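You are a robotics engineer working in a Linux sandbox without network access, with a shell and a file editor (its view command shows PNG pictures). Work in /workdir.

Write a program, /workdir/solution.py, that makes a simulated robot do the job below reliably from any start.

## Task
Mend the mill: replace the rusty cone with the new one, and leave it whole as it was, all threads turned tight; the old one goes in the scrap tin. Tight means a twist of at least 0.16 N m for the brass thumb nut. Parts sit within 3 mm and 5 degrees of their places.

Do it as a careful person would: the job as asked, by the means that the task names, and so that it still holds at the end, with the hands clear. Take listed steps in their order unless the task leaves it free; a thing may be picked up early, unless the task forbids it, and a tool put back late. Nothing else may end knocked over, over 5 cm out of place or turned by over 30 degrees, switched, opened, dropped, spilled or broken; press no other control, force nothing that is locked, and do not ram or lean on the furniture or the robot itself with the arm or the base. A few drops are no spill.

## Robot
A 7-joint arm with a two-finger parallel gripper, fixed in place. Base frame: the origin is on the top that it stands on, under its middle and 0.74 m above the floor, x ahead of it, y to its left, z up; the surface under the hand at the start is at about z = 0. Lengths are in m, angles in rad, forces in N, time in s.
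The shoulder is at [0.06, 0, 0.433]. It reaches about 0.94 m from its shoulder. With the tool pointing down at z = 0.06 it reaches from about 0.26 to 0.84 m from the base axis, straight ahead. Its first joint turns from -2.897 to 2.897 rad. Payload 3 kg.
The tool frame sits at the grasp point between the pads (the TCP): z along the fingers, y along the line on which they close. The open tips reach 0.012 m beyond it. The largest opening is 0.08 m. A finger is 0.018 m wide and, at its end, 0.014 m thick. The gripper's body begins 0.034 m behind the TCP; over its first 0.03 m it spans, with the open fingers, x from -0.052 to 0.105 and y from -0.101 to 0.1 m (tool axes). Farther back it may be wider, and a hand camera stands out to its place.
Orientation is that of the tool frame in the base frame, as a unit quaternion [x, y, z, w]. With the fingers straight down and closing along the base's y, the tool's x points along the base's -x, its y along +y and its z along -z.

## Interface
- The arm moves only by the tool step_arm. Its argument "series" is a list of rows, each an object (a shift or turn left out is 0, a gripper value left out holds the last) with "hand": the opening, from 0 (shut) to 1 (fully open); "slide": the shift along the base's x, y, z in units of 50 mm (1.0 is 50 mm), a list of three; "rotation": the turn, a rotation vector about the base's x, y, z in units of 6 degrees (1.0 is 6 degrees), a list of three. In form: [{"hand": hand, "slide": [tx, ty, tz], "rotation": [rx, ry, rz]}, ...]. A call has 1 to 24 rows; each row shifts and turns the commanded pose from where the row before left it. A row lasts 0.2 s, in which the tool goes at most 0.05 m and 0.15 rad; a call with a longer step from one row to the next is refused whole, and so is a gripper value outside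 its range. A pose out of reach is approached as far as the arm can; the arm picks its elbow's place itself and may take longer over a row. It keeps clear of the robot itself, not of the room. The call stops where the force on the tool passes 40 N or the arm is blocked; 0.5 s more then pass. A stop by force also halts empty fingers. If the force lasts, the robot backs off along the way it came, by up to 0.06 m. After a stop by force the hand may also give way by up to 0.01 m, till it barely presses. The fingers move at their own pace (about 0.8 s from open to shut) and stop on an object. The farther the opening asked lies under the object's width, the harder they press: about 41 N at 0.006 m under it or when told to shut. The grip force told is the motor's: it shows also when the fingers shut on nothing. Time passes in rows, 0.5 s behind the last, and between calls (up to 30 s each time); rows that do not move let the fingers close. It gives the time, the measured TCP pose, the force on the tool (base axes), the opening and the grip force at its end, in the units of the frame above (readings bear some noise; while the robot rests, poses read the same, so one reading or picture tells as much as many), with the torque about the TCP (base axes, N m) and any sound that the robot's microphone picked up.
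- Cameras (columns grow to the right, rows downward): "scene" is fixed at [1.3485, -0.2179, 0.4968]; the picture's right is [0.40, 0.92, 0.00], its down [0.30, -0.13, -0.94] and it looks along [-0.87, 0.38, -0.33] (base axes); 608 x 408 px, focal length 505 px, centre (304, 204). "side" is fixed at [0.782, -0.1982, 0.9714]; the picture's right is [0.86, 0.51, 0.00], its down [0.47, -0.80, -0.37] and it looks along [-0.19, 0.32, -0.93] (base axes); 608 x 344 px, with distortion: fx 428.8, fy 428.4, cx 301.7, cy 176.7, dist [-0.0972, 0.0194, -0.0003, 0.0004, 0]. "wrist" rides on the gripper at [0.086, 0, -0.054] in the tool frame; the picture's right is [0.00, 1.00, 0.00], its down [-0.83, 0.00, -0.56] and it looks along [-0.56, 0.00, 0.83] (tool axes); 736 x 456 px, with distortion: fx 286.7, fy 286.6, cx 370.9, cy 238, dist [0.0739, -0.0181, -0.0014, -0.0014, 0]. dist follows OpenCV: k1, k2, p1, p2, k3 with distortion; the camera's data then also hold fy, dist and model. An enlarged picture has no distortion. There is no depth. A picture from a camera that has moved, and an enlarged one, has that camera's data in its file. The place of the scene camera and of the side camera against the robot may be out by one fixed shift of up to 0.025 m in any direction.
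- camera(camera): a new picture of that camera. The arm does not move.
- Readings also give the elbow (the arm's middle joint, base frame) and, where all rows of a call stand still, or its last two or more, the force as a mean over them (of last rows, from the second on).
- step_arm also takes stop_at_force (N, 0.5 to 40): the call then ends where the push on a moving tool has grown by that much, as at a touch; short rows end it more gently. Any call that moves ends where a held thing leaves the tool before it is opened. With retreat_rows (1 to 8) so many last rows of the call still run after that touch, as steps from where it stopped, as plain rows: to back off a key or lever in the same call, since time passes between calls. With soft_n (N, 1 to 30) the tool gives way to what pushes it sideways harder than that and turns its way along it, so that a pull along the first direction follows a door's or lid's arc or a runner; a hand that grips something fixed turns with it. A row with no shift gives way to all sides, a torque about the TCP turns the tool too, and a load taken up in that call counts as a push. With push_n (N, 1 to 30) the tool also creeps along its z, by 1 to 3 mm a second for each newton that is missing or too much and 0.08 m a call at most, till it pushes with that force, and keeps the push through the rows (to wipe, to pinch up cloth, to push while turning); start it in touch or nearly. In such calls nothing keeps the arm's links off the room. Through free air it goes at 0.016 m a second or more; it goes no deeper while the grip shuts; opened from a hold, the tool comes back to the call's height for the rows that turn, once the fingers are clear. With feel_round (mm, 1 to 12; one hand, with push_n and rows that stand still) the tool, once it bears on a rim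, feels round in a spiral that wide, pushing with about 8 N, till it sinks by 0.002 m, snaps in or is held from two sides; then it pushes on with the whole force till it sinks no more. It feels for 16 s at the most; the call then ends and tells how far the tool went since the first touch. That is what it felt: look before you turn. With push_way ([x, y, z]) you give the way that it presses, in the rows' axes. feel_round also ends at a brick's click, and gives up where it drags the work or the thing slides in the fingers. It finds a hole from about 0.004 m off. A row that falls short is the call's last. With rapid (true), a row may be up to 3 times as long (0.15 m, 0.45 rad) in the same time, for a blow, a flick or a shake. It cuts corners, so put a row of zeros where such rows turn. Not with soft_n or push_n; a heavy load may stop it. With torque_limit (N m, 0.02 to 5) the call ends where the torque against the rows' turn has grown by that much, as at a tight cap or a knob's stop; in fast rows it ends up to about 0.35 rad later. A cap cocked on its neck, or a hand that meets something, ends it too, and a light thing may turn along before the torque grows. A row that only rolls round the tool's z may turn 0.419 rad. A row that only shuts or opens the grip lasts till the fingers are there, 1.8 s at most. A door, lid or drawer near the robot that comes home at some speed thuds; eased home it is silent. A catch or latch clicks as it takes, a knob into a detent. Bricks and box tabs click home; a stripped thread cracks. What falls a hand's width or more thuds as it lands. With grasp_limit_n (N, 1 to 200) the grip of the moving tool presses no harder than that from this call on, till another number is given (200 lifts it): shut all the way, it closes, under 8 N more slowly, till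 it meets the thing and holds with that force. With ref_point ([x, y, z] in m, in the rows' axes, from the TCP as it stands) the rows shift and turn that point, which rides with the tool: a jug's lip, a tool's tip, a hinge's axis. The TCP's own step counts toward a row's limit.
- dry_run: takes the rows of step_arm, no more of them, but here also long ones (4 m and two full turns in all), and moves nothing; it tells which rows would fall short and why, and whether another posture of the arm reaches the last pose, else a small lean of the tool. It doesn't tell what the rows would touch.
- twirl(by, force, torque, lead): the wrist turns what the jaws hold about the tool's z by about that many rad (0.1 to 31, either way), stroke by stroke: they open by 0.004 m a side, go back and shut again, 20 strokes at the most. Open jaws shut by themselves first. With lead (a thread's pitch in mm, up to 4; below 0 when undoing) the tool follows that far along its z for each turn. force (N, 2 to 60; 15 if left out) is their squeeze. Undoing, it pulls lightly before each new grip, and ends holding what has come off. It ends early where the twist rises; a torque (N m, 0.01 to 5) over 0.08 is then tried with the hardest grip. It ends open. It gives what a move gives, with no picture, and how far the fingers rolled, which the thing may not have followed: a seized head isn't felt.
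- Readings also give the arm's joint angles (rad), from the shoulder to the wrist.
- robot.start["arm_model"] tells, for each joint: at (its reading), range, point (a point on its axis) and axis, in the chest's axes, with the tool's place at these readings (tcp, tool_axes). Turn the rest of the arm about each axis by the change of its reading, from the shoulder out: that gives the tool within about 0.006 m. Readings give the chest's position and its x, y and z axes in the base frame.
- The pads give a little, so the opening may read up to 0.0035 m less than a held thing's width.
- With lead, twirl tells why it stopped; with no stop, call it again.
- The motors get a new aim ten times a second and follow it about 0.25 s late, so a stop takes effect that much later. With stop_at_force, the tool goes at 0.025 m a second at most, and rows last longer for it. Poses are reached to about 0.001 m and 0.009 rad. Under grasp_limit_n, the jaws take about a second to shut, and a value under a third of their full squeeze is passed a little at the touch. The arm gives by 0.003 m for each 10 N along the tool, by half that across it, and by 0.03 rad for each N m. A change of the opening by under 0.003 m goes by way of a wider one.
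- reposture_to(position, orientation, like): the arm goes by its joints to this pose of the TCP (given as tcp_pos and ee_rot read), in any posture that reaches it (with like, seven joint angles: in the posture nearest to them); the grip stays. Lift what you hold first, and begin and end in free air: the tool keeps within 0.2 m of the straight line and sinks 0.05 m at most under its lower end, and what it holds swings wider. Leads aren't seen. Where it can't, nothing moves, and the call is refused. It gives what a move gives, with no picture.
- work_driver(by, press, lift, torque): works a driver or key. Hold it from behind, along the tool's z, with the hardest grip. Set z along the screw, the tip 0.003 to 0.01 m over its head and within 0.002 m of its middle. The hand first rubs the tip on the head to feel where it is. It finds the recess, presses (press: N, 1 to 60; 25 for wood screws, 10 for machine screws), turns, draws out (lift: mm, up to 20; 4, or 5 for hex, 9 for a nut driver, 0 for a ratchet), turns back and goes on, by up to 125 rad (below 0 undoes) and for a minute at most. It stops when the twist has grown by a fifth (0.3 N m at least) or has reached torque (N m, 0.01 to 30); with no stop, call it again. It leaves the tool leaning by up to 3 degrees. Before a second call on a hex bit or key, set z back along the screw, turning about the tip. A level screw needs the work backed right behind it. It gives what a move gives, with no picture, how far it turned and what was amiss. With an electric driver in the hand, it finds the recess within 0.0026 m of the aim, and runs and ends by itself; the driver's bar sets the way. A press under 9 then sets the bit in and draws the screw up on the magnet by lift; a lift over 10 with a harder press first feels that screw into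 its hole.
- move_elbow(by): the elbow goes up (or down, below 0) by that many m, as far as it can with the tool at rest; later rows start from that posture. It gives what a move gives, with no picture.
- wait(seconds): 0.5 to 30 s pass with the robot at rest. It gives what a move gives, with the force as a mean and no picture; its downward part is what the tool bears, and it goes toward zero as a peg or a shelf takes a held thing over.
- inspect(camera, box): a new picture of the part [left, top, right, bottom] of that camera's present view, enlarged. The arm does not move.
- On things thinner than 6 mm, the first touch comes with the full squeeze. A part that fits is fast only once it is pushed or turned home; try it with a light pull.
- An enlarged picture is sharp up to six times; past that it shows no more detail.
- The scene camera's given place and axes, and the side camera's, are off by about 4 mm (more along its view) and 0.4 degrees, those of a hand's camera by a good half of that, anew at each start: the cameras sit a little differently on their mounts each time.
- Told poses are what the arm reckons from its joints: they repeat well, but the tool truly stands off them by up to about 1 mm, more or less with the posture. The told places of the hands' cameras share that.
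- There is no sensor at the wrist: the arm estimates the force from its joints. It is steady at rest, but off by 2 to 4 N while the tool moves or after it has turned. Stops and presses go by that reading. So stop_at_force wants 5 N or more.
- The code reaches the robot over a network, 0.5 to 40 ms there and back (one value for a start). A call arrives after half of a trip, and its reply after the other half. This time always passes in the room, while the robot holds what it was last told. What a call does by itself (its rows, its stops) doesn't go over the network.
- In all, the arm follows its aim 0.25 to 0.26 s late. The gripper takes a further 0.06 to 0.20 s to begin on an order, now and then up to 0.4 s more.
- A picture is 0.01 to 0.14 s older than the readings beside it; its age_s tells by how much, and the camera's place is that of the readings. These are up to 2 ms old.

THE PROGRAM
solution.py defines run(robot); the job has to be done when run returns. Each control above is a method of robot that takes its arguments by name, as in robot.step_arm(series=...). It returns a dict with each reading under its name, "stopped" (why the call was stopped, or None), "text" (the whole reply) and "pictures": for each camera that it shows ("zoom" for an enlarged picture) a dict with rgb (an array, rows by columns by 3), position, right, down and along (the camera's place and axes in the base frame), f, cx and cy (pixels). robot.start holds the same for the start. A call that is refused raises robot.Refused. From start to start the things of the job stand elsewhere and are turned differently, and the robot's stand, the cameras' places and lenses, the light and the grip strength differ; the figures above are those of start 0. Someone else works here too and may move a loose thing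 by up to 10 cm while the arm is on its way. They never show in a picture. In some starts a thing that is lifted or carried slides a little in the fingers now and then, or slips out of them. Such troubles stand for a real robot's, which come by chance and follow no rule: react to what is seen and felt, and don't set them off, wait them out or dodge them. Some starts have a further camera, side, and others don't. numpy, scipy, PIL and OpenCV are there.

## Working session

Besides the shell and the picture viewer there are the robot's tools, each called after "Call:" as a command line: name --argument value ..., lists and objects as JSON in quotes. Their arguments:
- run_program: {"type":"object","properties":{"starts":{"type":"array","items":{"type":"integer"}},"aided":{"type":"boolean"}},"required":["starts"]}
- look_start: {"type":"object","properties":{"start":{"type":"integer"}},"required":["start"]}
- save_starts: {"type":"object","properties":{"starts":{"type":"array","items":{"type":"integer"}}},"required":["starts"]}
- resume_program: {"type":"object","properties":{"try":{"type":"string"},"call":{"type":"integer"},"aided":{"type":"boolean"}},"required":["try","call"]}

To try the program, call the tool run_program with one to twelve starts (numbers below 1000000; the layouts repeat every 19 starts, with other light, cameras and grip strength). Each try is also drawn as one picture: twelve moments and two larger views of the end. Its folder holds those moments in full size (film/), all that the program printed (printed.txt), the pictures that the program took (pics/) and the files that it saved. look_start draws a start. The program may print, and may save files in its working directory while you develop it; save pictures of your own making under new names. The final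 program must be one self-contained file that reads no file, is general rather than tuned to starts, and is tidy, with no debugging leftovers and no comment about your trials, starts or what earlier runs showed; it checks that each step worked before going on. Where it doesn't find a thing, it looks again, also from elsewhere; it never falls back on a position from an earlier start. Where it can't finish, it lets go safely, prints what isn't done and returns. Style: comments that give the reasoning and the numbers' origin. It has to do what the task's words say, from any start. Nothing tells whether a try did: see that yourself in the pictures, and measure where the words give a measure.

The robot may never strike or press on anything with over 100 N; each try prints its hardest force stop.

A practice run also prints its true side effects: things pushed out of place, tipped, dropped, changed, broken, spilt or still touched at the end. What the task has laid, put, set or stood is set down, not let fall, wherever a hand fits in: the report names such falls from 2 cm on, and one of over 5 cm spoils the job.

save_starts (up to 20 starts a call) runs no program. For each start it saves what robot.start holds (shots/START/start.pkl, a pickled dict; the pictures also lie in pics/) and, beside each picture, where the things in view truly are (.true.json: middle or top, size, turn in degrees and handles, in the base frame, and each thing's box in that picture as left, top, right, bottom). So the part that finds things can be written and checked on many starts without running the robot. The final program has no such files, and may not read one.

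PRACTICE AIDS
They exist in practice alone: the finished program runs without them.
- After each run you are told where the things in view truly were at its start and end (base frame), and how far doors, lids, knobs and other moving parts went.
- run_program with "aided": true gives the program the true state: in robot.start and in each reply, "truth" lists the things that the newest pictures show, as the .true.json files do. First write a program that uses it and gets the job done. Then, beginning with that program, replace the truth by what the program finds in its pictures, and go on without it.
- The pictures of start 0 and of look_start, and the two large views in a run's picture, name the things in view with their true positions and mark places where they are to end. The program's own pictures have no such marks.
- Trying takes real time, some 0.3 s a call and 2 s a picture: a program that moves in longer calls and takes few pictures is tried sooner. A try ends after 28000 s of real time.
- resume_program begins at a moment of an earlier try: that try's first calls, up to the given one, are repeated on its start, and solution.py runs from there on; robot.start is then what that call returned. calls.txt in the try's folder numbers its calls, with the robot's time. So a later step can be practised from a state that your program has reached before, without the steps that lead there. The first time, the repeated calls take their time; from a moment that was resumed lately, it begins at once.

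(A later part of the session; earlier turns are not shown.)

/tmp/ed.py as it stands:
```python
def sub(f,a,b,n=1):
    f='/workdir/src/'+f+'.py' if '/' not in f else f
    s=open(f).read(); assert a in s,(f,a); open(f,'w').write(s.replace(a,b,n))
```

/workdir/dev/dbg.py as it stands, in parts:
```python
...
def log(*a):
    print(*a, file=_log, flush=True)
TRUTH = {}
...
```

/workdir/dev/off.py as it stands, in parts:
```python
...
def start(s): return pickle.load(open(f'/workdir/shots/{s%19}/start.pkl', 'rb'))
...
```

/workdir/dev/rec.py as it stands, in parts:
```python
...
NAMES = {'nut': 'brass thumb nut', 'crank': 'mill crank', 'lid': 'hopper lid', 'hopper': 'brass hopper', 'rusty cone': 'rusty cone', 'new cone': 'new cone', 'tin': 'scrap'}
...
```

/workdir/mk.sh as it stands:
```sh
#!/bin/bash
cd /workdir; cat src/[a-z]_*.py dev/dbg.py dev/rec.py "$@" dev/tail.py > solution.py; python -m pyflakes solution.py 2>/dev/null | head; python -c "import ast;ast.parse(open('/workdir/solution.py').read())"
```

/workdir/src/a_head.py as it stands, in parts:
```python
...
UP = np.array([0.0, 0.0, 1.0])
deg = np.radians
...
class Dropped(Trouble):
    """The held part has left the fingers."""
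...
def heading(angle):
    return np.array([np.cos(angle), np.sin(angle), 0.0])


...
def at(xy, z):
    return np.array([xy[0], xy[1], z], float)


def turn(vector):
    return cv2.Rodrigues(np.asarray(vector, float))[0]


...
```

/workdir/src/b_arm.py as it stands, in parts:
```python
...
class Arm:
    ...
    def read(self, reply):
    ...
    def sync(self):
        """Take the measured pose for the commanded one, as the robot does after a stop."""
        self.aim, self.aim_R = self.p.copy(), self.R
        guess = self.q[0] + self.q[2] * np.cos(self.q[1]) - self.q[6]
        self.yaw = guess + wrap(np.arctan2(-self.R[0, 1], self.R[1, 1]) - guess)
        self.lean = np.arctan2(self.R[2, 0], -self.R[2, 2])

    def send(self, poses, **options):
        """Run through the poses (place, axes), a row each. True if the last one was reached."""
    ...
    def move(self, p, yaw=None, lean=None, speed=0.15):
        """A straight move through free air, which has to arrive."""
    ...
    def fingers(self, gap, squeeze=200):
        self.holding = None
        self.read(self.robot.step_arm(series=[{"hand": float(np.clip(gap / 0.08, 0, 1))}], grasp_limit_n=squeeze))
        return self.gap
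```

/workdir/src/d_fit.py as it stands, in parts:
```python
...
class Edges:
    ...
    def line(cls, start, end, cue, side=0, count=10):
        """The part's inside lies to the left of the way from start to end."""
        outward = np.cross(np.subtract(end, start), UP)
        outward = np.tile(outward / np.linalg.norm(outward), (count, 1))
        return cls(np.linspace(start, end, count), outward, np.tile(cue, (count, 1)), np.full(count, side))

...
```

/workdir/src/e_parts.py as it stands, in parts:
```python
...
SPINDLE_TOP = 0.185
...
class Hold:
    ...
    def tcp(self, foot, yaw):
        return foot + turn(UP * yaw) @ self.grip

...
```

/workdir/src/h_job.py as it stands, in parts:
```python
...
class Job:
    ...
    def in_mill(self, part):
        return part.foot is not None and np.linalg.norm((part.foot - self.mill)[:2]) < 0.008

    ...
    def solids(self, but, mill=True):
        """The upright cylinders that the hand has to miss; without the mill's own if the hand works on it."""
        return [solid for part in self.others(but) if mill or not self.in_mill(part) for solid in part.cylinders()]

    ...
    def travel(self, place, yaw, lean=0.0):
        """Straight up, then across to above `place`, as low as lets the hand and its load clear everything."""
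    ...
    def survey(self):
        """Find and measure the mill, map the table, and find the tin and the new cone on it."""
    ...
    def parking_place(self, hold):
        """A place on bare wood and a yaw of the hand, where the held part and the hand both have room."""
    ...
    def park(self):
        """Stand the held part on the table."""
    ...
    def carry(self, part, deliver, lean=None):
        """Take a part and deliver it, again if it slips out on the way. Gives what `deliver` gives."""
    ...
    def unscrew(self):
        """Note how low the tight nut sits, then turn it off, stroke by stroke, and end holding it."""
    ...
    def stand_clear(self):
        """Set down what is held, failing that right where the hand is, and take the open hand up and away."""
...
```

```bash
cd /workdir && sed -n 300,600p src/h_job.py
```

```text
        """A place on bare wood and a yaw of the hand, where the held part and the hand both have room."""
        part, table = hold.part, self.table
        feet = grid(self.mill, 0.34, 0.015).reshape(-1, 3)
        feet = feet[table.lookup(table.room, feet) > 0.02]
        feet = feet[table.lookup(table.air, np.linspace(feet, self.mill, 12)).min(0) > 0.04]
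        # Near the mill is best, but away from the table's edge and from the cone, which a nudge would topple.
        merit = 0.1 * np.minimum(table.lookup(table.room, feet), 0.08) - 0.06 * np.linalg.norm(feet - self.mill, axis=1)
        if self.new.foot is not None and not self.in_mill(self.new):
            merit += 0.07 * np.minimum(np.linalg.norm(feet - self.new.foot, axis=1), 0.18)
        solids, ranked = self.solids(part), []
        for way in np.arange(12) * deg(30):
            tcps = hold.tcp(feet, way)
            room = np.minimum(table.clearance(*hand_balls(tcps, way, hold.lean, part.opening + 0.01), solids),
                              table.standing_room(part, feet, way + hold.twist, solids) - 0.005)
            # The joints are at ease with the wrist (0.2 m behind the TCP) 0.42 to 0.7 m from the shoulder's axis.
            wrists = tcps - 0.2 * hand_axes(way, hold.lean)[:, 2] - self.kin.shoulder
            strain = np.maximum(np.abs(np.linalg.norm(wrists[:, :2], axis=1) - 0.56) - 0.14, 0)
            scores = np.minimum(room, 0.025) + merit - 0.2 * strain
            ranked += [(scores[i], i, way) for i in np.flatnonzero((room > 0.008) & (strain < 0.08))]
        for _, i, way in sorted(ranked, reverse=True):
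            yaw = self.wound(way, feet[i])
            if abs(self.kin.bearing(feet[i]) - yaw - ROLLS[1]) < STROKE / 2:
                room, ease = self.judge(hold, feet[i], yaw, solids)
                if room > 0.008 and ease > 0.2:
                    return feet[i], yaw
        raise Trouble("there is no room for the %s" % part.name)

    def park(self):
        """Stand the held part on the table."""
        for _ in range(3):
            foot, yaw = self.parking_place(self.hold)
            if self.set_down(foot, yaw):
                return True
            self.table.block(foot)
        raise Trouble("the %s could not be set down" % self.hold.part.name)

    def carry(self, part, deliver, lean=None):
        """Take a part and deliver it, again if it slips out on the way. Gives what `deliver` gives."""
        lost = None
        for _ in range(6):
            try:
                if not self.arm.holding:
                    self.find(part, lambda: self.pick(part, part.lean if lean is None else lean), lost)
                return deliver() if self.arm.holding else True
            except Dropped:
                say("the", part.name, "slipped out of the fingers")
                st(self.arm, 'DROP')
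                part.yaw, lost = self.arm.yaw + self.hold.twist, self.hold.foot(self.arm.p, self.arm.yaw)
        raise Trouble("the %s keeps slipping out of the fingers" % part.name)

    # ----- The scrap tin -----

    def in_tin(self, point):
        return np.all(np.abs((point - self.tin.foot) @ turn(UP * self.tin.yaw)) < (0.055, 0.045, 0.035))

    def tin_place(self, hold):
        """A place on the tin's floor, as near its middle as the arm's reach allows, and the hand's yaw; or None."""
        tin, ranked = self.tin, []
        inward = -heading(self.kin.bearing(tin.foot))
        for shift in (0.0, 0.024):      # the floor's shorter half is 0.052 m, the cone's radius 0.018 m
            foot = at(tin.foot + shift * inward, 0.004)
            for yaw in self.kin.bearing(foot) - np.linspace(ROLLS[0], ROLLS[2], 15):
                room, ease = self.judge(hold, foot, yaw, self.solids(hold.part))
                if room > 0.005:
                    ranked.append((min(room, 0.03) + 0.04 * min(ease, 0.7) - 0.2 * shift, tuple(foot), yaw))
        return (np.array(max(ranked)[1]), max(ranked)[2]) if ranked else None

    def into_tin(self):
        """Stand the held cone in the tin. False if the tin isn't where it was, or too far for this hold."""
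        place = self.tin_place(self.hold)
        if place:
            self.travel(self.hold.tcp(*place), place[1], self.hold.lean)
            place = self.eyes.check(self.tin, 0.015) and self.tin_place(self.hold)
        return bool(place) and self.set_down(*place)

    def scrap(self):
        """Take the rusty cone out, with the lean of the hand that the tin's place asks for, and stand it in the tin."""
        for _ in range(3):
            leans = [lean for lean in deg([0, -15, -30]) if self.tin_place(Hold(self.rusty, lean))]
            if not leans:
                raise Trouble("the hand has no room at the tin")
            if self.carry(self.rusty, self.into_tin, leans[0]):
                return
            self.carry(self.rusty, self.park)
            self.find(self.tin, lambda: self.glance(self.tin))
            self.table.update([self.tin])
        raise Trouble("the rusty cone could not be set down in the tin")

    # ----- Work on the mill -----

    def thread(self, seat):
        """Lower the held part down the spindle, turned as it was, till its foot bears at that height."""
        arm, hold, part = self.arm, self.hold, self.hold.part
        turns = np.arange(part.turns or 24) * 2 * np.pi / (part.turns or 24)
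        options = [(self.mill_yaw - hold.twist + turned, 8 * bool(turned and not part.turns)) for turned in turns]
        yaw = self.roomiest(hold, at(self.mill, seat), options, self.solids(part, mill=False))
        if yaw is None:
            return False
        above, height = hold.tcp(at(self.mill, SPINDLE_TOP + part.depth + 0.003), yaw), seat + hold.grip[2]
        self.travel(above, yaw, hold.lean)
        arm.move(above, speed=0.08)
        arm.settle(above)
        felt = np.inf
        for _ in range(4):
            if arm.p[2] < height + 0.005 or not arm.touch(height + 0.004, force=7, speed=0.008):
                arm.touch(height - 0.008)
            st(arm, 'lower'); log('   above seat %.4f' % (arm.p[2] - height))
            # A part that has slid down in the fingers is seated with the hand still high: it sinks no more.
            if arm.p[2] < height + 0.0015 or felt - 0.0015 < arm.p[2] < height + part.depth - 0.003:
                self.let_go(seat)
                return True
            felt = arm.p[2]
            arm.feel_round(10)
            st(arm, 'feel'); log('   above seat %.4f' % (arm.p[2] - height))
        arm.line(at(above, arm.p[2] + 0.002), yaw, speed=0.02)
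        return False

    def height_of(self, part):
        """The height of the foot of the topmost part, felt with a finger tip on each side of the spindle."""
        arm, top, middle = self.arm, part.seat + part.height, self.kin.bearing(self.mill) - ROLLS[1]
        arm.move(at(arm.aim, max(arm.aim[2], top + 0.03)), speed=0.05)
        arm.move(at(self.mill, top + 0.03), middle + wrap(self.mill_yaw - middle, np.pi / 2), 0.0)
        arm.fingers(0.022)      # the square's corners pass between the tips, and the 0.03 m knobs don't
        arm.touch(top + TIPS - 0.006)
        height = part.seat + arm.p[2] - TIPS - top
        st(arm, 'top'); log('   above seat %.4f' % (height - part.seat), part.name)
        arm.move(arm.aim + UP * 0.002, speed=0.02)
        return height

    def square_cone(self):
        """The cone turns freely. Pinch its square, which stands out of the lid, to face the crank's way."""
        arm = self.arm
        yaw = arm.yaw + wrap(self.mill_yaw - arm.yaw, np.pi / 2)
        for askew in (0.0, 0.5, -0.5):      # pads that meet the corners don't turn it
            arm.roll(yaw + askew - arm.yaw)
            flats = abs(arm.fingers(0, 20) - 0.013) < 0.0012
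            st(arm, 'square'); tr(arm, 'new cone')
            if flats:
                arm.roll(yaw - arm.yaw, pace=0.2)
            arm.fingers(0.024)
            if flats:
                return True
        return False

    def mount(self):
        """Put the held part on its seat, and make sure that it is there."""
        part = self.hold.part
        if not self.thread(part.seat):
            return False
        if part is self.crank:
            self.arm.move(at(self.mill, 0.215), speed=0.05)
            part.yaw = best_yaw([self.eyes.zoom(np.vstack(part.hulls()), 0.01)], CRANK_ARM, self.mill + UP * part.seat)
            log('   crank yaw', np.degrees(wrap(part.yaw - self.mill_yaw))); tr(self.arm, 'crank')
            return abs(wrap(part.yaw - self.mill_yaw)) < deg(3.5) and abs(self.height_of(part) - part.seat) < 0.002
        # The lid lies right only on a seated hopper, and the square shows only on a seated cone.
        return part is not self.lid or (abs(self.height_of(part) - part.seat) < 0.002 and self.square_cone())

    def build(self):
        """Put the parts on the spindle. What doesn't seat comes off again, with the part that it sits on."""
        stack, level = [self.new, self.hopper, self.lid, self.crank], 0
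        for _ in range(14):
            if self.carry(stack[level], self.mount):
                level += 1
                if level == len(stack):
                    return
                continue
            say("the", stack[level].name, "did not seat")
            self.carry(stack[level], self.park)
            if level > 1:
                level -= 1
                self.carry(stack[level], self.park)
        raise Trouble("the %s does not seat" % stack[level].name)

    def nut_is_free(self):
        """Try the gripped nut with a light pull: 3 mm of the arm's give are 10 N."""
        arm, start, height = self.arm, self.arm.aim, self.arm.p[2]
        arm.line(at(start, height + 0.003), speed=0.01)
        st(arm, 'pull')
        if arm.p[2] > height + 0.002:
            return True
        arm.line(start, speed=0.02)
        return False

    def grip_nut(self, foot, roll, squeeze):
        """Take a new grip on the nut, whose foot is at that height, with the last joint at `roll`."""
        arm = self.arm
        arm.fingers(0.038)
        arm.roll(self.kin.bearing(self.mill) - roll - arm.yaw)
        arm.move(at(self.mill, foot + self.nut.grip[2]), speed=0.03)
        arm.settle(arm.aim, 0.001)
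        if abs(arm.fingers(0, squeeze) - self.nut.width) > 0.003:
            raise Trouble("the fingers did not find the nut")

    def unscrew(self):
        """Note how low the tight nut sits, then turn it off, stroke by stroke, and end holding it."""
        arm, nut = self.arm, self.nut
        foot = self.tight = self.height_of(nut)
        for stroke in range(14):
            self.grip_nut(foot, ROLLS[0], 30 if stroke else 200)
            arm.roll(STROKE, LEAD)
            foot = min(foot + LEAD, NUT_REST)
            if foot > NUT_REST - 0.001 and self.nut_is_free():
                arm.fingers(0)
                self.hold, arm.holding, nut.foot = Hold(nut, 0.0), nut, None
                return
        raise Trouble("the nut did not come off")

    def screw_on(self):
        """Set the nut on the spindle and run it down with a light grip, which slips at some 0.2 N m."""
        arm, nut = self.arm, self.nut
        for _ in range(3):
            if self.carry(nut, lambda: self.thread(NUT_REST)):
                break
            self.carry(nut, self.park)
        else:
            raise Trouble("the nut does not go on the spindle")
        foot = NUT_REST
        for _ in range(3):
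            while foot > self.tight - LEAD / 2:
                self.grip_nut(max(foot, self.tight), ROLLS[2], 15)
                arm.roll(-STROKE, -LEAD, pace=0.3)
                foot -= LEAD
            arm.fingers(0.038)
            foot = self.height_of(nut)
            if foot < self.tight + 0.0006:
                return
        raise Trouble("the nut does not run down the thread")

    def tighten(self):
        """Turn slowly with a hard grip till the twist has twice in a row risen to 0.3 N m at once."""
        arm, proofs = self.arm, 0
        for _ in range(8):
            # The arm's estimate of the twist drifts least at this end of the last joint's range.
            self.grip_nut(self.tight, ROLLS[2], 200)
            yaw = arm.yaw
            arm.roll(-1.2, pace=0.05, torque_limit=0.3)
            st(arm, 'tighten'); tr(arm, 'nut', 'crank'); log('   rolled', yaw - arm.yaw, arm.reply['wrist_torque'])
            proofs = proofs + 1 if "torque" in (arm.reply["stopped"] or "") and yaw - arm.yaw < 0.6 else 0
            if proofs == 2:
                arm.fingers(0.045)
                if abs(self.height_of(self.nut) - self.tight) < 0.0006:
                    return
        raise Trouble("the nut did not come tight")

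    # ----- The steps -----

    def take_apart(self):
        self.unscrew()
        for part in (self.nut, self.crank, self.lid, self.hopper):
            self.carry(part, self.park)

    def steps(self):
        return [("finding the mill, the tin and the new cone", self.survey),
                ("taking off the nut, the crank, the lid and the hopper", self.take_apart),
                ("putting the rusty cone in the tin", self.scrap),
                ("fitting the new cone, the hopper, the lid and the crank", self.build),
                ("screwing the nut on", self.screw_on),
                ("tightening the nut", self.tighten)]

    def stand_clear(self):
        """Set down what is held, failing that right where the hand is, and take the open hand up and away."""
        arm = self.arm
        with suppress(Trouble, self.robot.Refused):
            if arm.holding:
                self.park()
        with suppress(Trouble, self.robot.Refused):
            if arm.holding:
                arm.touch(0.0, speed=0.01)
        with suppress(Trouble, self.robot.Refused):
            arm.fingers(arm.gap + 0.012)
            arm.move(at(arm.aim, max(arm.aim[2], 0.35)), speed=0.08)


def run(robot):
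    job = Job(robot)
    steps = job.steps()
    try:
        while steps:
            steps[0][1]()
            steps.pop(0)
        say("The mill is mended, its nut is tight, and the rusty cone stands in the tin.")
    except (Trouble, robot.Refused) as trouble:
        say("Stopped: %s. Not done: %s." % (trouble, "; ".join(words for words, _ in steps)))
    job.stand_clear()
```

```bash
cd /workdir && cat dev/dbg.py dev/rec.py dev/tail.py dev/e19.py dev/sum.py /tmp/ed.py; ls dev; cat /tmp/u5.py /tmp/u6.py
```

```text
import pickle, time, traceback
np.set_printoptions(precision=4, suppress=True, linewidth=170)
_log = open('log.txt', 'w')
def log(*a):
    print(*a, file=_log, flush=True)
TRUTH = {}
def note(reply):
    for t in reply.get('truth', []): TRUTH[t['name']] = t
def tr(arm, *names):
    for t in arm.reply.get('truth', []):
        if any(n in t['name'] for n in names): log('   TRUE', t['name'], t.get('centre'), t['yaw'], t.get('tilt'), t.get('foot_top_z'))
def tru(arm, name):
    return TRUTH.get(name)
def st(arm, tag=''):
    r = arm.reply
    log('%-10s' % tag, arm.p, 'yaw %.1f' % np.degrees(arm.yaw), 'F', r['ft_force'], 'gap', r['finger_gap'], 'q', np.round(arm.q, 1), 't', r['clock'], (r['stopped'] or '')[:60])
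_old_read = Arm.read
_seen = {}
def _read(self, reply):
    _old_read(self, reply); note(reply)
    h = str(getattr(self.holding, 'name', self.holding))
    for t in reply.get('truth', []):
        if 'centre' not in t and 'top' not in t: continue
        c = np.array(t.get('centre', t.get('top'))); n = t['name']; yaw = t['yaw']; tilt = t.get('tilt', 0)
        held = bool(self.holding) and n.endswith(h)
        if held:
            c = self.R.T @ (c - self.p); yaw = np.degrees(wrap(deg(yaw) - np.arctan2(-self.R[0, 1], self.R[1, 1])))
        old = _seen.get(n)
        if old is None or old[0] != held:
            _seen[n] = (held, c, yaw, tilt)
            if old is not None: log('   #', n, 'HELD' if held else 'free', np.round(c, 4), 'yaw %.0f tilt %s' % (yaw, tilt), 't', reply['clock'])
        elif np.linalg.norm(c - old[1]) > 0.0022 or (abs(wrap(deg(yaw - old[2]))) > deg(4) and 'nut' not in n) or abs(tilt - old[3]) > 3:
            log('   #', n, 'SLID' if held else 'MOVED', np.round(c, 4), 'by', np.round(c - old[1], 4), 'yaw %.0f tilt %s' % (yaw, tilt), 't', reply['clock'], 'tcp', self.p, 'gap', self.gap)
            _seen[n] = (held, c, yaw, tilt)
    return reply
Arm.read = _read


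# records every check / slide with the truth
REC = []
NAMES = {'nut': 'brass thumb nut', 'crank': 'mill crank', 'lid': 'hopper lid', 'hopper': 'brass hopper', 'rusty cone': 'rusty cone', 'new cone': 'new cone', 'tin': 'scrap'}
_develop = Eyes.develop
def _dev(self, data):
    self.last = data; return _develop(self, data)
Eyes.develop = _dev
class _R:
    def __init__(self, r): self.r = r; self.n = 0
    def __getattr__(self, k):
        v = getattr(self.r, k)
        if k in ('camera', 'inspect'):
            def f(**kw):
                r = v(**kw); note(r); self.n += 1; return r
            return f
        return v
def _rec(self, kind, part, **kw):
    d = dict(self.last); d['rgb'] = cv2.imencode('.png', np.asarray(d['rgb']))[1]
    REC.append(dict(kind=kind, name=part.name, data=d, p=self.arm.p, R=self.arm.R, gap=self.arm.gap, error=self.error, offset=self.offset, truth=TRUTH.get(NAMES[part.name]), all=dict(TRUTH), **kw))
    pickle.dump(REC, open('rec.pkl', 'wb'))
def true_foot(part):
    t = TRUTH.get(NAMES[part.name])
    if t is None: return None, None
    c = np.array(t.get('centre', t.get('top')), float); y = deg(t['yaw'])
    if part.name == 'crank': c = c - 0.035 * heading(y)
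    return c, y
_check = Eyes.check
def _chk(self, part, span):
    foot, yaw = part.foot, part.yaw
    ok = _check(self, part, span); f, y, share = part.foot, part.yaw, self.share
    _rec(self, 'check', part, foot=foot, yaw=yaw, span=span, out=(f, y, share))
    c, ty = true_foot(part)
    if c is None:
        log('  check', part.name, 'moved', np.round((f - foot)[:2] * 1e3, 1), 'share %.2f' % share); return ok
    e = (f - c)[:2]; ey = np.degrees(wrap(y - ty, 2 * np.pi / part.turns)) if part.turns else 0
    log('  check', part.name, 'moved', np.round((f - foot)[:2] * 1e3, 1), 'err', np.round(e * 1e3, 1), 'yaw err %.1f share %.2f' % (ey, share))
    return ok
Eyes.check = _chk
def _wrap(name):
    f = getattr(Job, name)
    def g(self, *a, **k):
        r = f(self, *a, **k)
        log(name, *[getattr(v, 'name', '') for v in a], '->', [f[0][:2] for f in r] if isinstance(r, list) else r, 't', self.arm.reply['clock'], 'real %.0f' % (time.time() - _T0)); return r
    setattr(Job, name, g)
_T0 = time.time()
for _n in 'find_mill calibrate survey standing pick pick_askew parking_place set_down tin_place mount unscrew screw_on'.split(): _wrap(_n)
_run0 = run
def run(robot):
    note(robot.start); _run0(_R(robot))
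CHEAT = False
_survey = Job.survey
def _sv(self):
    _survey(self); pickle.dump(dict(table=self.table.__dict__, mill=self.mill, yaw=self.mill_yaw, parts=[(p.foot, p.yaw) for p in self.parts]), open('survey.pkl', 'wb'))
Job.survey = _sv

LOC = []
_locate = locate
def locate(pictures, shape, centre, reach):
    t0 = time.time(); r = _locate(pictures, shape, centre, reach)
    name = [k for k, v in globals().items() if v is shape][0]
    LOC.append(dict(shape=name, centre=centre, reach=reach, out=r, truth=dict(TRUTH), pics=[dict(png=cv2.imencode('.png', np.nan_to_num(p.rgb).astype(np.uint8))[1], mask=np.packbits(np.isnan(p.rgb[..., 0])), **{k: getattr(p, k) for k in ('position', 'axes', 'focal', 'centre', 'dist', 'size')}) for p in pictures]))
    pickle.dump(LOC, open('loc.pkl', 'wb')); log('   locate', name, len(r), 'in %.1f s' % (time.time() - t0)); return r


_run = run
def run(robot):
    t0 = time.time()
    try:
        _run(robot)
    except Exception:
        log(traceback.format_exc()); print('CRASH', traceback.format_exc().strip().split('\n')[-1])
    log('real', time.time() - t0)
def _run0(robot):
    j=Job(robot); a=j.arm; rng=np.random.default_rng(int(abs(robot.start['joint angles'][2]*1e3+float(np.asarray(robot.start['pictures']['wrist']['rgb']).sum()%9973))))
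    j.find_mill(); j.survey(); a.fingers(0.05); j.calibrate(0.215); j.tight=0.174; j.unscrew(0.174)
    for part in j.parts[:5]:
        try:
            if not a.holding and not j.pick(part): log('DROPTEST',part.name,'no pick'); continue
            h=j.hold; foot,yaw=j.parking_place(h); top=max(TALL,SPINDLE_TOP+0.02+h.grip[2]); phase=rng.choice(3,p=[.45,.4,.15]); u=rng.random()
            p0=a.aim.copy(); p1=at(p0,top); p2=at(h.tcp(foot,yaw),top); p3=h.tcp(foot,yaw)
            legs=[(p1,a.yaw,0.08),(p2,yaw,0.15),(p3+UP*0.03,yaw,0.1)]
            for p,y,v in legs[:phase]: a.move(p,y,speed=v)
            p,y,v=legs[phase]
            real=robot.step_arm
            class Rb:
                Refused=robot.Refused
                def step_arm(self,series,**k):
                    n=max(0,min(len(series)-1,int((0.3+0.7*u if phase==0 else u)*len(series)))); series=series[:n+3]; series[n]['hand']=min(1,(a.gap+0.008)/0.08); return real(series=series,**k)
            a.robot=Rb(); a.holding=None
            a.line(p,y,speed=v); a.robot=robot; a.sync(); where=a.p.copy()
            a.read(robot.wait(seconds=4)); a.move(at(a.aim,0.33)); robot.camera(camera='scene'); robot.camera(camera='wrist')
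            t=TRUTH[NAMES[part.name]]; Rm=turn(-UP*j.mill_yaw)
            log('DROPTEST',part.name,'phase',phase,'from',np.round(Rm@(h.foot(where,a.yaw)-j.mill),2),'to',np.round(Rm@(t['centre']-j.mill),3),'tilt',t['tilt'],t['foot_top_z'])
            part.foot=None
            if np.linalg.norm((t['centre']-j.mill)[:2])<0.04 and t['tilt']<8 and t['centre'][2]>0.1:
                part.foot=at(j.mill,t['foot_top_z'][0]+0.0025*(part.name=='crank')); part.yaw=deg(t['yaw'])
                if j.pick(part): j.park()
        except Trouble as e:
            a.robot=robot; a.holding=None; part.foot=None; log('DROPTEST',part.name,'trouble',repr(e))
import sys,glob,re
for r in sorted(glob.glob('/workdir/runs/%s_start*'%sys.argv[1]),key=lambda r:int(r.split('start')[-1])):
    L=open(r+'/log.txt').read().split('\n'); pat=sys.argv[2] if len(sys.argv)>2 else 'SLID|MOVED|DROP|CHEAT|Error'
    print('==',r.split('/')[-1],[l for l in L if l.startswith('real')], open(r+'/printed.txt').read().strip().replace('\n',' | ')[:200])
    for l in L:
        if re.search(pat,l) and not ('thumb nut MOVED' in l and ' 0.003]' in l.replace('-0.003',' 0.003') or 'thumb nut MOVED' in l and '0.19' in l): print('  ',re.sub(r' +',' ',l)[:int(sys.argv[3]) if len(sys.argv)>3 else 150])
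def sub(f,a,b,n=1):
    f='/workdir/src/'+f+'.py' if '/' not in f else f
    s=open(f).read(); assert a in s,(f,a); open(f,'w').write(s.replace(a,b,n))
base.py
dbg.py
e1.py
e10.py
e11.py
e12.py
e13.py
e14.py
e15.py
e16.py
e17.py
e18.py
e19.py
e2.py
e20.py
e3.py
e4.py
e5.py
e6.py
e7.py
e8.py
e9.py
geo.py
off.py
p.py
rec.py
sum.py
tail.py
import sys; sys.path.insert(0,'/tmp')
from t2 import *
SH={'brass thumb nut':NUT_SHAPE,'mill crank':CRANK_SHAPE,'hopper lid':LID_SHAPE,'brass hopper':HOPPER_SHAPE,'new cone':CONE_SHAPE,'rusty cone':CONE_SHAPE}
def over(pic,shape,foot,axes,half=110,col=(0,255,0),scale=1):
    im=np.nan_to_num(pic.rgb).astype(np.uint8).copy(); E=shape.posed(np.zeros(3),axes,pic.position-foot)
    sh,n=E.seen(pic,foot,np.eye(3))
    for u,v in zip(pic.pixel(foot+sh.points),n): cv2.line(im,tuple(np.round(u).astype(int)),tuple(np.round(u+3*v).astype(int)),col,1)
    c=pic.pixel(foot+axes@shape.points.mean(0)).astype(int); x,y=np.clip(c-half,0,pic.size-2*half)
    return im[y:y+2*half,x:x+2*half]
if __name__=='__main__':
    D=pickle.load(open('/workdir/runs/035_start46/side.pkl','rb')); tiles=[]
    for n,(z,t) in D.items():
        pic=Picture(z); c=np.array(t['centre']); c[2]=t['foot_top_z'][0]; A=turn(UP*deg(t['yaw']))
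        if 'crank' in n: c=c-0.0345*A[:,0]
        S=SH[n]; E=S.posed(np.zeros(3),A,pic.position-c); r,d=pic.axes[:,0],pic.axes[:,1]
        x,sh=fit(pic,E,lambda x:(c+x[0]*r+x[1]*d,np.eye(3)),[0.02,0.02]); print(n,x,sh)
        tiles.append(over(pic,S,c+x[0]*r+x[1]*d,A,125))
    sheet(tiles,6)
import sys; sys.path.insert(0,'/tmp')
from u5 import *
r='/workdir/runs/033_start34'; R=pickle.load(open(r+'/rec.pkl','rb'))[-1]
fs=sorted(glob.glob(r+'/pics/*_zoom.png')); print([f[-12:-9] for f in fs])
fs=[f for f in fs if abs(json.load(open(f.replace('.png','.json')))['position'][2]-0.384)<0.005][:3]
pics=[Picture(data(f)).correct(R['error']) for f in fs]; c=np.array([0.4892,0.5519,0])
t=time.time(); out=locate(pics,LID_SHAPE,c,0.15); print(time.time()-t,out)
for foot,A in out: print(refine(pics,LID_SHAPE,foot,A)[0],foot+A@[0,0,0.0115],np.degrees(np.arccos(A[2,2]))); sheet([over(p,LID_SHAPE,foot,A) for p in pics],3)
```

```bash
cd /workdir && python - <<'E'
import sys; sys.path.insert(0,'/tmp')
from ed import sub
sub('h_job',"""        felt = part is self.tin or self.new.foot is None and part is self.new and self.in_mill(self.rusty)
""","""        spindle = part is not self.tin and not (part is self.new and self.in_mill(self.rusty))
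""")
sub('h_job',"if not felt and np.linalg.norm(centre - self.mill) < 0.12:","if spindle and np.linalg.norm(centre - self.mill) < 0.12:")
sub('h_job',"felt, foot = True, self.mill","spindle, foot = False, self.mill")
sub('h_job',"the rusty cone stands in the tin","the rusty cone is in the tin")
E
cat > dev/e21.py <<'E'

def drop(j, rng, mode):
    """open the fingers at a chosen moment; raises Dropped"""
    a, h, robot = j.arm, j.hold, j.robot
    foot, yaw = j.parking_place(h)
    if mode == 'way':
        top = max(0.245, SPINDLE_TOP + 0.008 + h.hangs); u = rng.random(); phase = rng.choice(2, p=[.4, .6]) if a.aim[2] > 0.1 else 1
        legs = [(at(a.aim, top), a.yaw, 0.08), (at(h.tcp(foot, yaw), top), yaw, 0.15)]
        for p, y, v in legs[:phase]: a.move(p, y, speed=v)
        p, y, v = legs[phase]
        class Rb:
            Refused = robot.Refused
            def step_arm(self, series, **k):
                n = max(0, min(len(series) - 1, int((0.6 + 0.4 * u if phase == 0 else u) * len(series)))); series = series[:n + 3]
                series[n]['hand'] = min(1, (a.gap + 0.008) / 0.08); return robot.step_arm(series=series, **k)
        a.robot = Rb(); a.holding = None
        a.line(p, y, speed=v); a.robot = robot; a.sync()
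    else:
        if mode == 'tin':
            foot = j.tin.foot + turn(UP * j.tin.yaw) @ (rng.choice([-1, 1]) * (0.064 + rng.uniform(-0.01, 0.02)), rng.uniform(-0.05, 0.05), 0); foot[2] = 0.04
        elif mode == 'plate':
            foot = j.mill + turn(UP * (j.body.yaw + np.pi / 2 * np.round((np.arctan2(*(foot - j.mill)[1::-1]) - j.body.yaw) / (np.pi / 2)))) @ (0.07 + h.part.solids[:, 2].max() * 0.7, rng.uniform(-0.04, 0.04), 0); foot[2] = 0.16
        else:
            foot = at(foot, 0.07)
        j.travel(h.tcp(foot, yaw), yaw, h.lean)
        a.move(h.tcp(foot, yaw), speed=0.1)
        if mode == 'tilt':
            ax = heading(rng.uniform(0, 6.28)); R0 = a.aim_R; n = 6
            a.send([(a.aim, turn(ax * deg(8) * i) @ R0) for i in range(1, n + 1)])
            a.fingers(a.gap + 0.02); a.read(robot.wait(seconds=1))
            a.send([(a.aim + UP * 0.01 * (n - i), turn(ax * deg(8) * i) @ R0) for i in range(n - 1, -1, -1)]); a.sync()
        else:
            a.fingers(a.gap + 0.012)
    a.read(robot.wait(seconds=2)); a.holding = None
    raise Dropped(h.part.name)

def state(j, part):
    j.robot.camera(camera='scene'); j.robot.camera(camera='wrist'); t = TRUTH[NAMES[part.name]]
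    return 'at %s tilt %s z %s' % (np.round(t['centre'] - j.mill, 3), t['tilt'], t['foot_top_z'])

PLAN = {'nut': ['way', 'tilt'], 'crank': ['way', 'tilt', 'tin'], 'lid': ['way', 'tin', 'plate'], 'hopper': ['way', 'tilt', 'tin'], 'rusty cone': ['way', 'tilt'], 'new cone': ['tilt']}
def _run0(robot):
    j = Job(robot); a = j.arm; rng = np.random.default_rng(int(float(np.asarray(robot.start['pictures']['wrist']['rgb']).sum() % 99973)))
    j.survey(); j.unscrew()
    for part in j.parts[:6]:
        for mode in PLAN[part.name]:
            todo = [mode]; t0 = a.reply['clock']
            def deliver():
                if todo:
                    try: drop(j, rng, todo.pop())
                    except Dropped:
                        log('DROPTEST', part.name, mode, 'fell', state(j, part)); raise
                return j.park()
            try:
                j.carry(part, deliver); a.move(at(a.aim, 0.2), speed=0.1)
                log('DROPTEST', part.name, mode, 'OK  ', state(j, part), 'took %.0f' % (a.reply['clock'] - t0))
            except Trouble as e:
                a.robot = robot; log('DROPTEST', part.name, mode, 'FAIL', repr(e)[:50], state(j, part)); j.stand_clear(); part.foot = None
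                t = TRUTH[NAMES[part.name]]
                if np.linalg.norm((t['centre'] - j.mill)[:2]) < 0.05: return
                break
E
./mk.sh dev/e21.py
```

```text
(no output)
```

Call:
run_program --starts '[20,21,22,23]' --aided true

```text
start 20: the program ran to its end; ended at 746 s after 400 calls; force stops 0; side effects: none; picture: runs/036_start20/film.png
truly, at the start (base frame, m): new cone middle [0.686, 0.104, 0.045], turned 143.0 degrees; brass hopper middle [0.5, 0.12, 0.117], turned 0.0 degrees; hopper lid middle [0.5, 0.12, 0.146], turned 0.0 degrees; mill crank middle [0.535, 0.12, 0.176], turned 0.0 degrees; brass thumb nut middle [0.5, 0.12, 0.182], turned 0.0 degrees; scrap top [0.748, 0.241, 0.004], turned 4.0 degrees; poppy mill leaflet middle [0.383, 0.38, 0.133], turned 8.0 degrees
truly, at the end (base frame, m): new cone middle [0.686, 0.104, 0.045], turned 143.0 degrees; brass hopper middle [0.5, 0.12, 0.117], turned 0.0 degrees; hopper lid middle [0.501, 0.12, 0.146], turned 0.0 degrees; mill crank middle [0.267, 0.108, 0.01], turned 13.0 degrees; brass thumb nut middle [0.5, -0.03, 0.008], turned -30.0 degrees; rusty cone middle [0.5, 0.12, 0.128], turned 1.0 degrees; scrap top [0.748, 0.241, 0.004], turned 4.0 degrees; poppy mill leaflet middle [0.383, 0.38, 0.133], turned 8.0 degrees; scrap tin middle [0.748, 0.241, 0.015], turned 4.0 degrees
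the nut slipped out of the fingers
looking for the nut
the nut slipped out of the fingers
looking for the nut
looking for the nut
the crank slipped out of the fingers
looking for the crank
looking for the crank
looking for the crank

start 21: the program ran to its end; ended at 2055 s after 1158 calls; force stops 1, the hardest at 40 N; side effects: none; picture: runs/036_start21/film.png
truly, at the start (base frame, m): new cone middle [0.648, 0.04, 0.045], turned 80.0 degrees; brass hopper middle [0.5, 0.12, 0.117], turned 0.0 degrees; hopper lid middle [0.5, 0.12, 0.146], turned 0.0 degrees; mill crank middle [0.535, 0.12, 0.176], turned 0.0 degrees; brass thumb nut middle [0.5, 0.12, 0.182], turned 0.0 degrees; scrap top [0.711, 0.179, 0.004], turned 83.0 degrees
truly, at the end (base frame, m): new cone middle [0.648, 0.04, 0.045], turned 80.0 degrees; brass hopper middle [0.5, 0.12, 0.117], turned -5.0 degrees; hopper lid middle [0.588, 0.024, 0.012], turned -120.0 degrees; mill crank middle [0.286, 0.146, 0.019], turned 120.0 degrees; brass thumb nut middle [0.439, 0.031, 0.008], turned 153.0 degrees; rusty cone middle [0.5, 0.119, 0.128], turned 8.0 degrees; scrap top [0.71, 0.179, 0.004], turned 83.0 degrees; scrap tin middle [0.71, 0.179, 0.015], turned 83.0 degrees; poppy mill leaflet middle [0.496, 0.46, 0.133], turned 0.0 degrees
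the nut slipped out of the fingers
looking for the nut
the nut slipped out of the fingers
looking for the nut
the crank slipped out of the fingers
looking for the crank
the crank slipped out of the fingers
looking for the crank
looking for the crank
the lid slipped out of the fingers
looking for the lid
the lid slipped out of the fingers
looking for the lid
the lid slipped out of the fingers
looking for the lid
the hopper slipped out of the fingers
looking for the hopper

start 22: the program ran to its end; ended at 1953 s after 1077 calls; force stops 2, the hardest at 44 N; side effects: pm hopper on the floor; pm lid was dropped, not set down; pm nut was dropped, not set down; pm hopper was dropped, not set down; pm crank was dropped, not set down; pm cone old was dropped, not set down; picture: runs/036_start22/film.png
truly, at the start (base frame, m): new cone middle [0.415, 0.364, 0.045], turned -175.0 degrees; brass hopper middle [0.304, 0.403, 0.117], turned 45.0 degrees; hopper lid middle [0.304, 0.403, 0.146], turned 45.0 degrees; mill crank middle [0.329, 0.428, 0.176], turned 45.0 degrees; brass thumb nut middle [0.304, 0.403, 0.182], turned 45.0 degrees; scrap top [0.607, 0.516, 0.004], turned 21.0 degrees; poppy mill leaflet middle [0.055, 0.497, 0.133], turned 47.0 degrees
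truly, at the end (base frame, m): new cone middle [0.394, 0.493, 0.045], turned 165.0 degrees; hopper lid middle [0.491, 0.465, 0.015], turned -64.0 degrees; mill crank middle [0.515, 0.515, 0.014], turned -71.0 degrees; brass thumb nut middle [0.336, 0.584, 0.015], turned 77.0 degrees; rusty cone middle [0.272, 0.265, 0.013], turned 150.0 degrees; scrap top [0.607, 0.516, 0.004], turned 21.0 degrees; scrap tin middle [0.607, 0.516, 0.015], turned 21.0 degrees; poppy mill leaflet middle [0.054, 0.498, 0.133], turned 47.0 degrees
the nut slipped out of the fingers
looking for the nut
looking for the nut
looking for the nut
looking for the nut
the crank slipped out of the fingers
looking for the crank
the lid slipped out of the fingers
looking for the lid
the lid slipped out of the fingers
looking for the lid
the lid slipped out of the fingers
looking for the lid
the hopper slipped out of the fingers
looking for the hopper
the rusty cone slipped out of the fingers
looking for the rusty cone
looking for the rusty cone
the new cone slipped out of the fingers
looking for the new cone

start 23: the program ran to its end; ended at 954 s after 597 calls; force stops 1, the hardest at 40 N; side effects: none; picture: runs/036_start23/film.png
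truly, at the start (base frame, m): new cone middle [0.759, 0.1, 0.045], turned -29.0 degrees; brass hopper middle [0.55, 0.12, 0.117], turned 0.0 degrees; hopper lid middle [0.55, 0.12, 0.146], turned 0.0 degrees; mill crank middle [0.585, 0.12, 0.176], turned 0.0 degrees; brass thumb nut middle [0.55, 0.12, 0.182], turned 0.0 degrees; scrap top [0.804, -0.015, 0.004], turned -9.0 degrees
truly, at the end (base frame, m): 
looking for the tin
the nut slipped out of the fingers
looking for the nut
the nut slipped out of the fingers
looking for the nut
the crank slipped out of the fingers
looking for the crank
the crank slipped out of the fingers
looking for the crank
the lid slipped out of the fingers
looking for the lid
the hopper slipped out of the fingers
looking for the hopper
the hopper slipped out of the fingers
looking for the hopper
```

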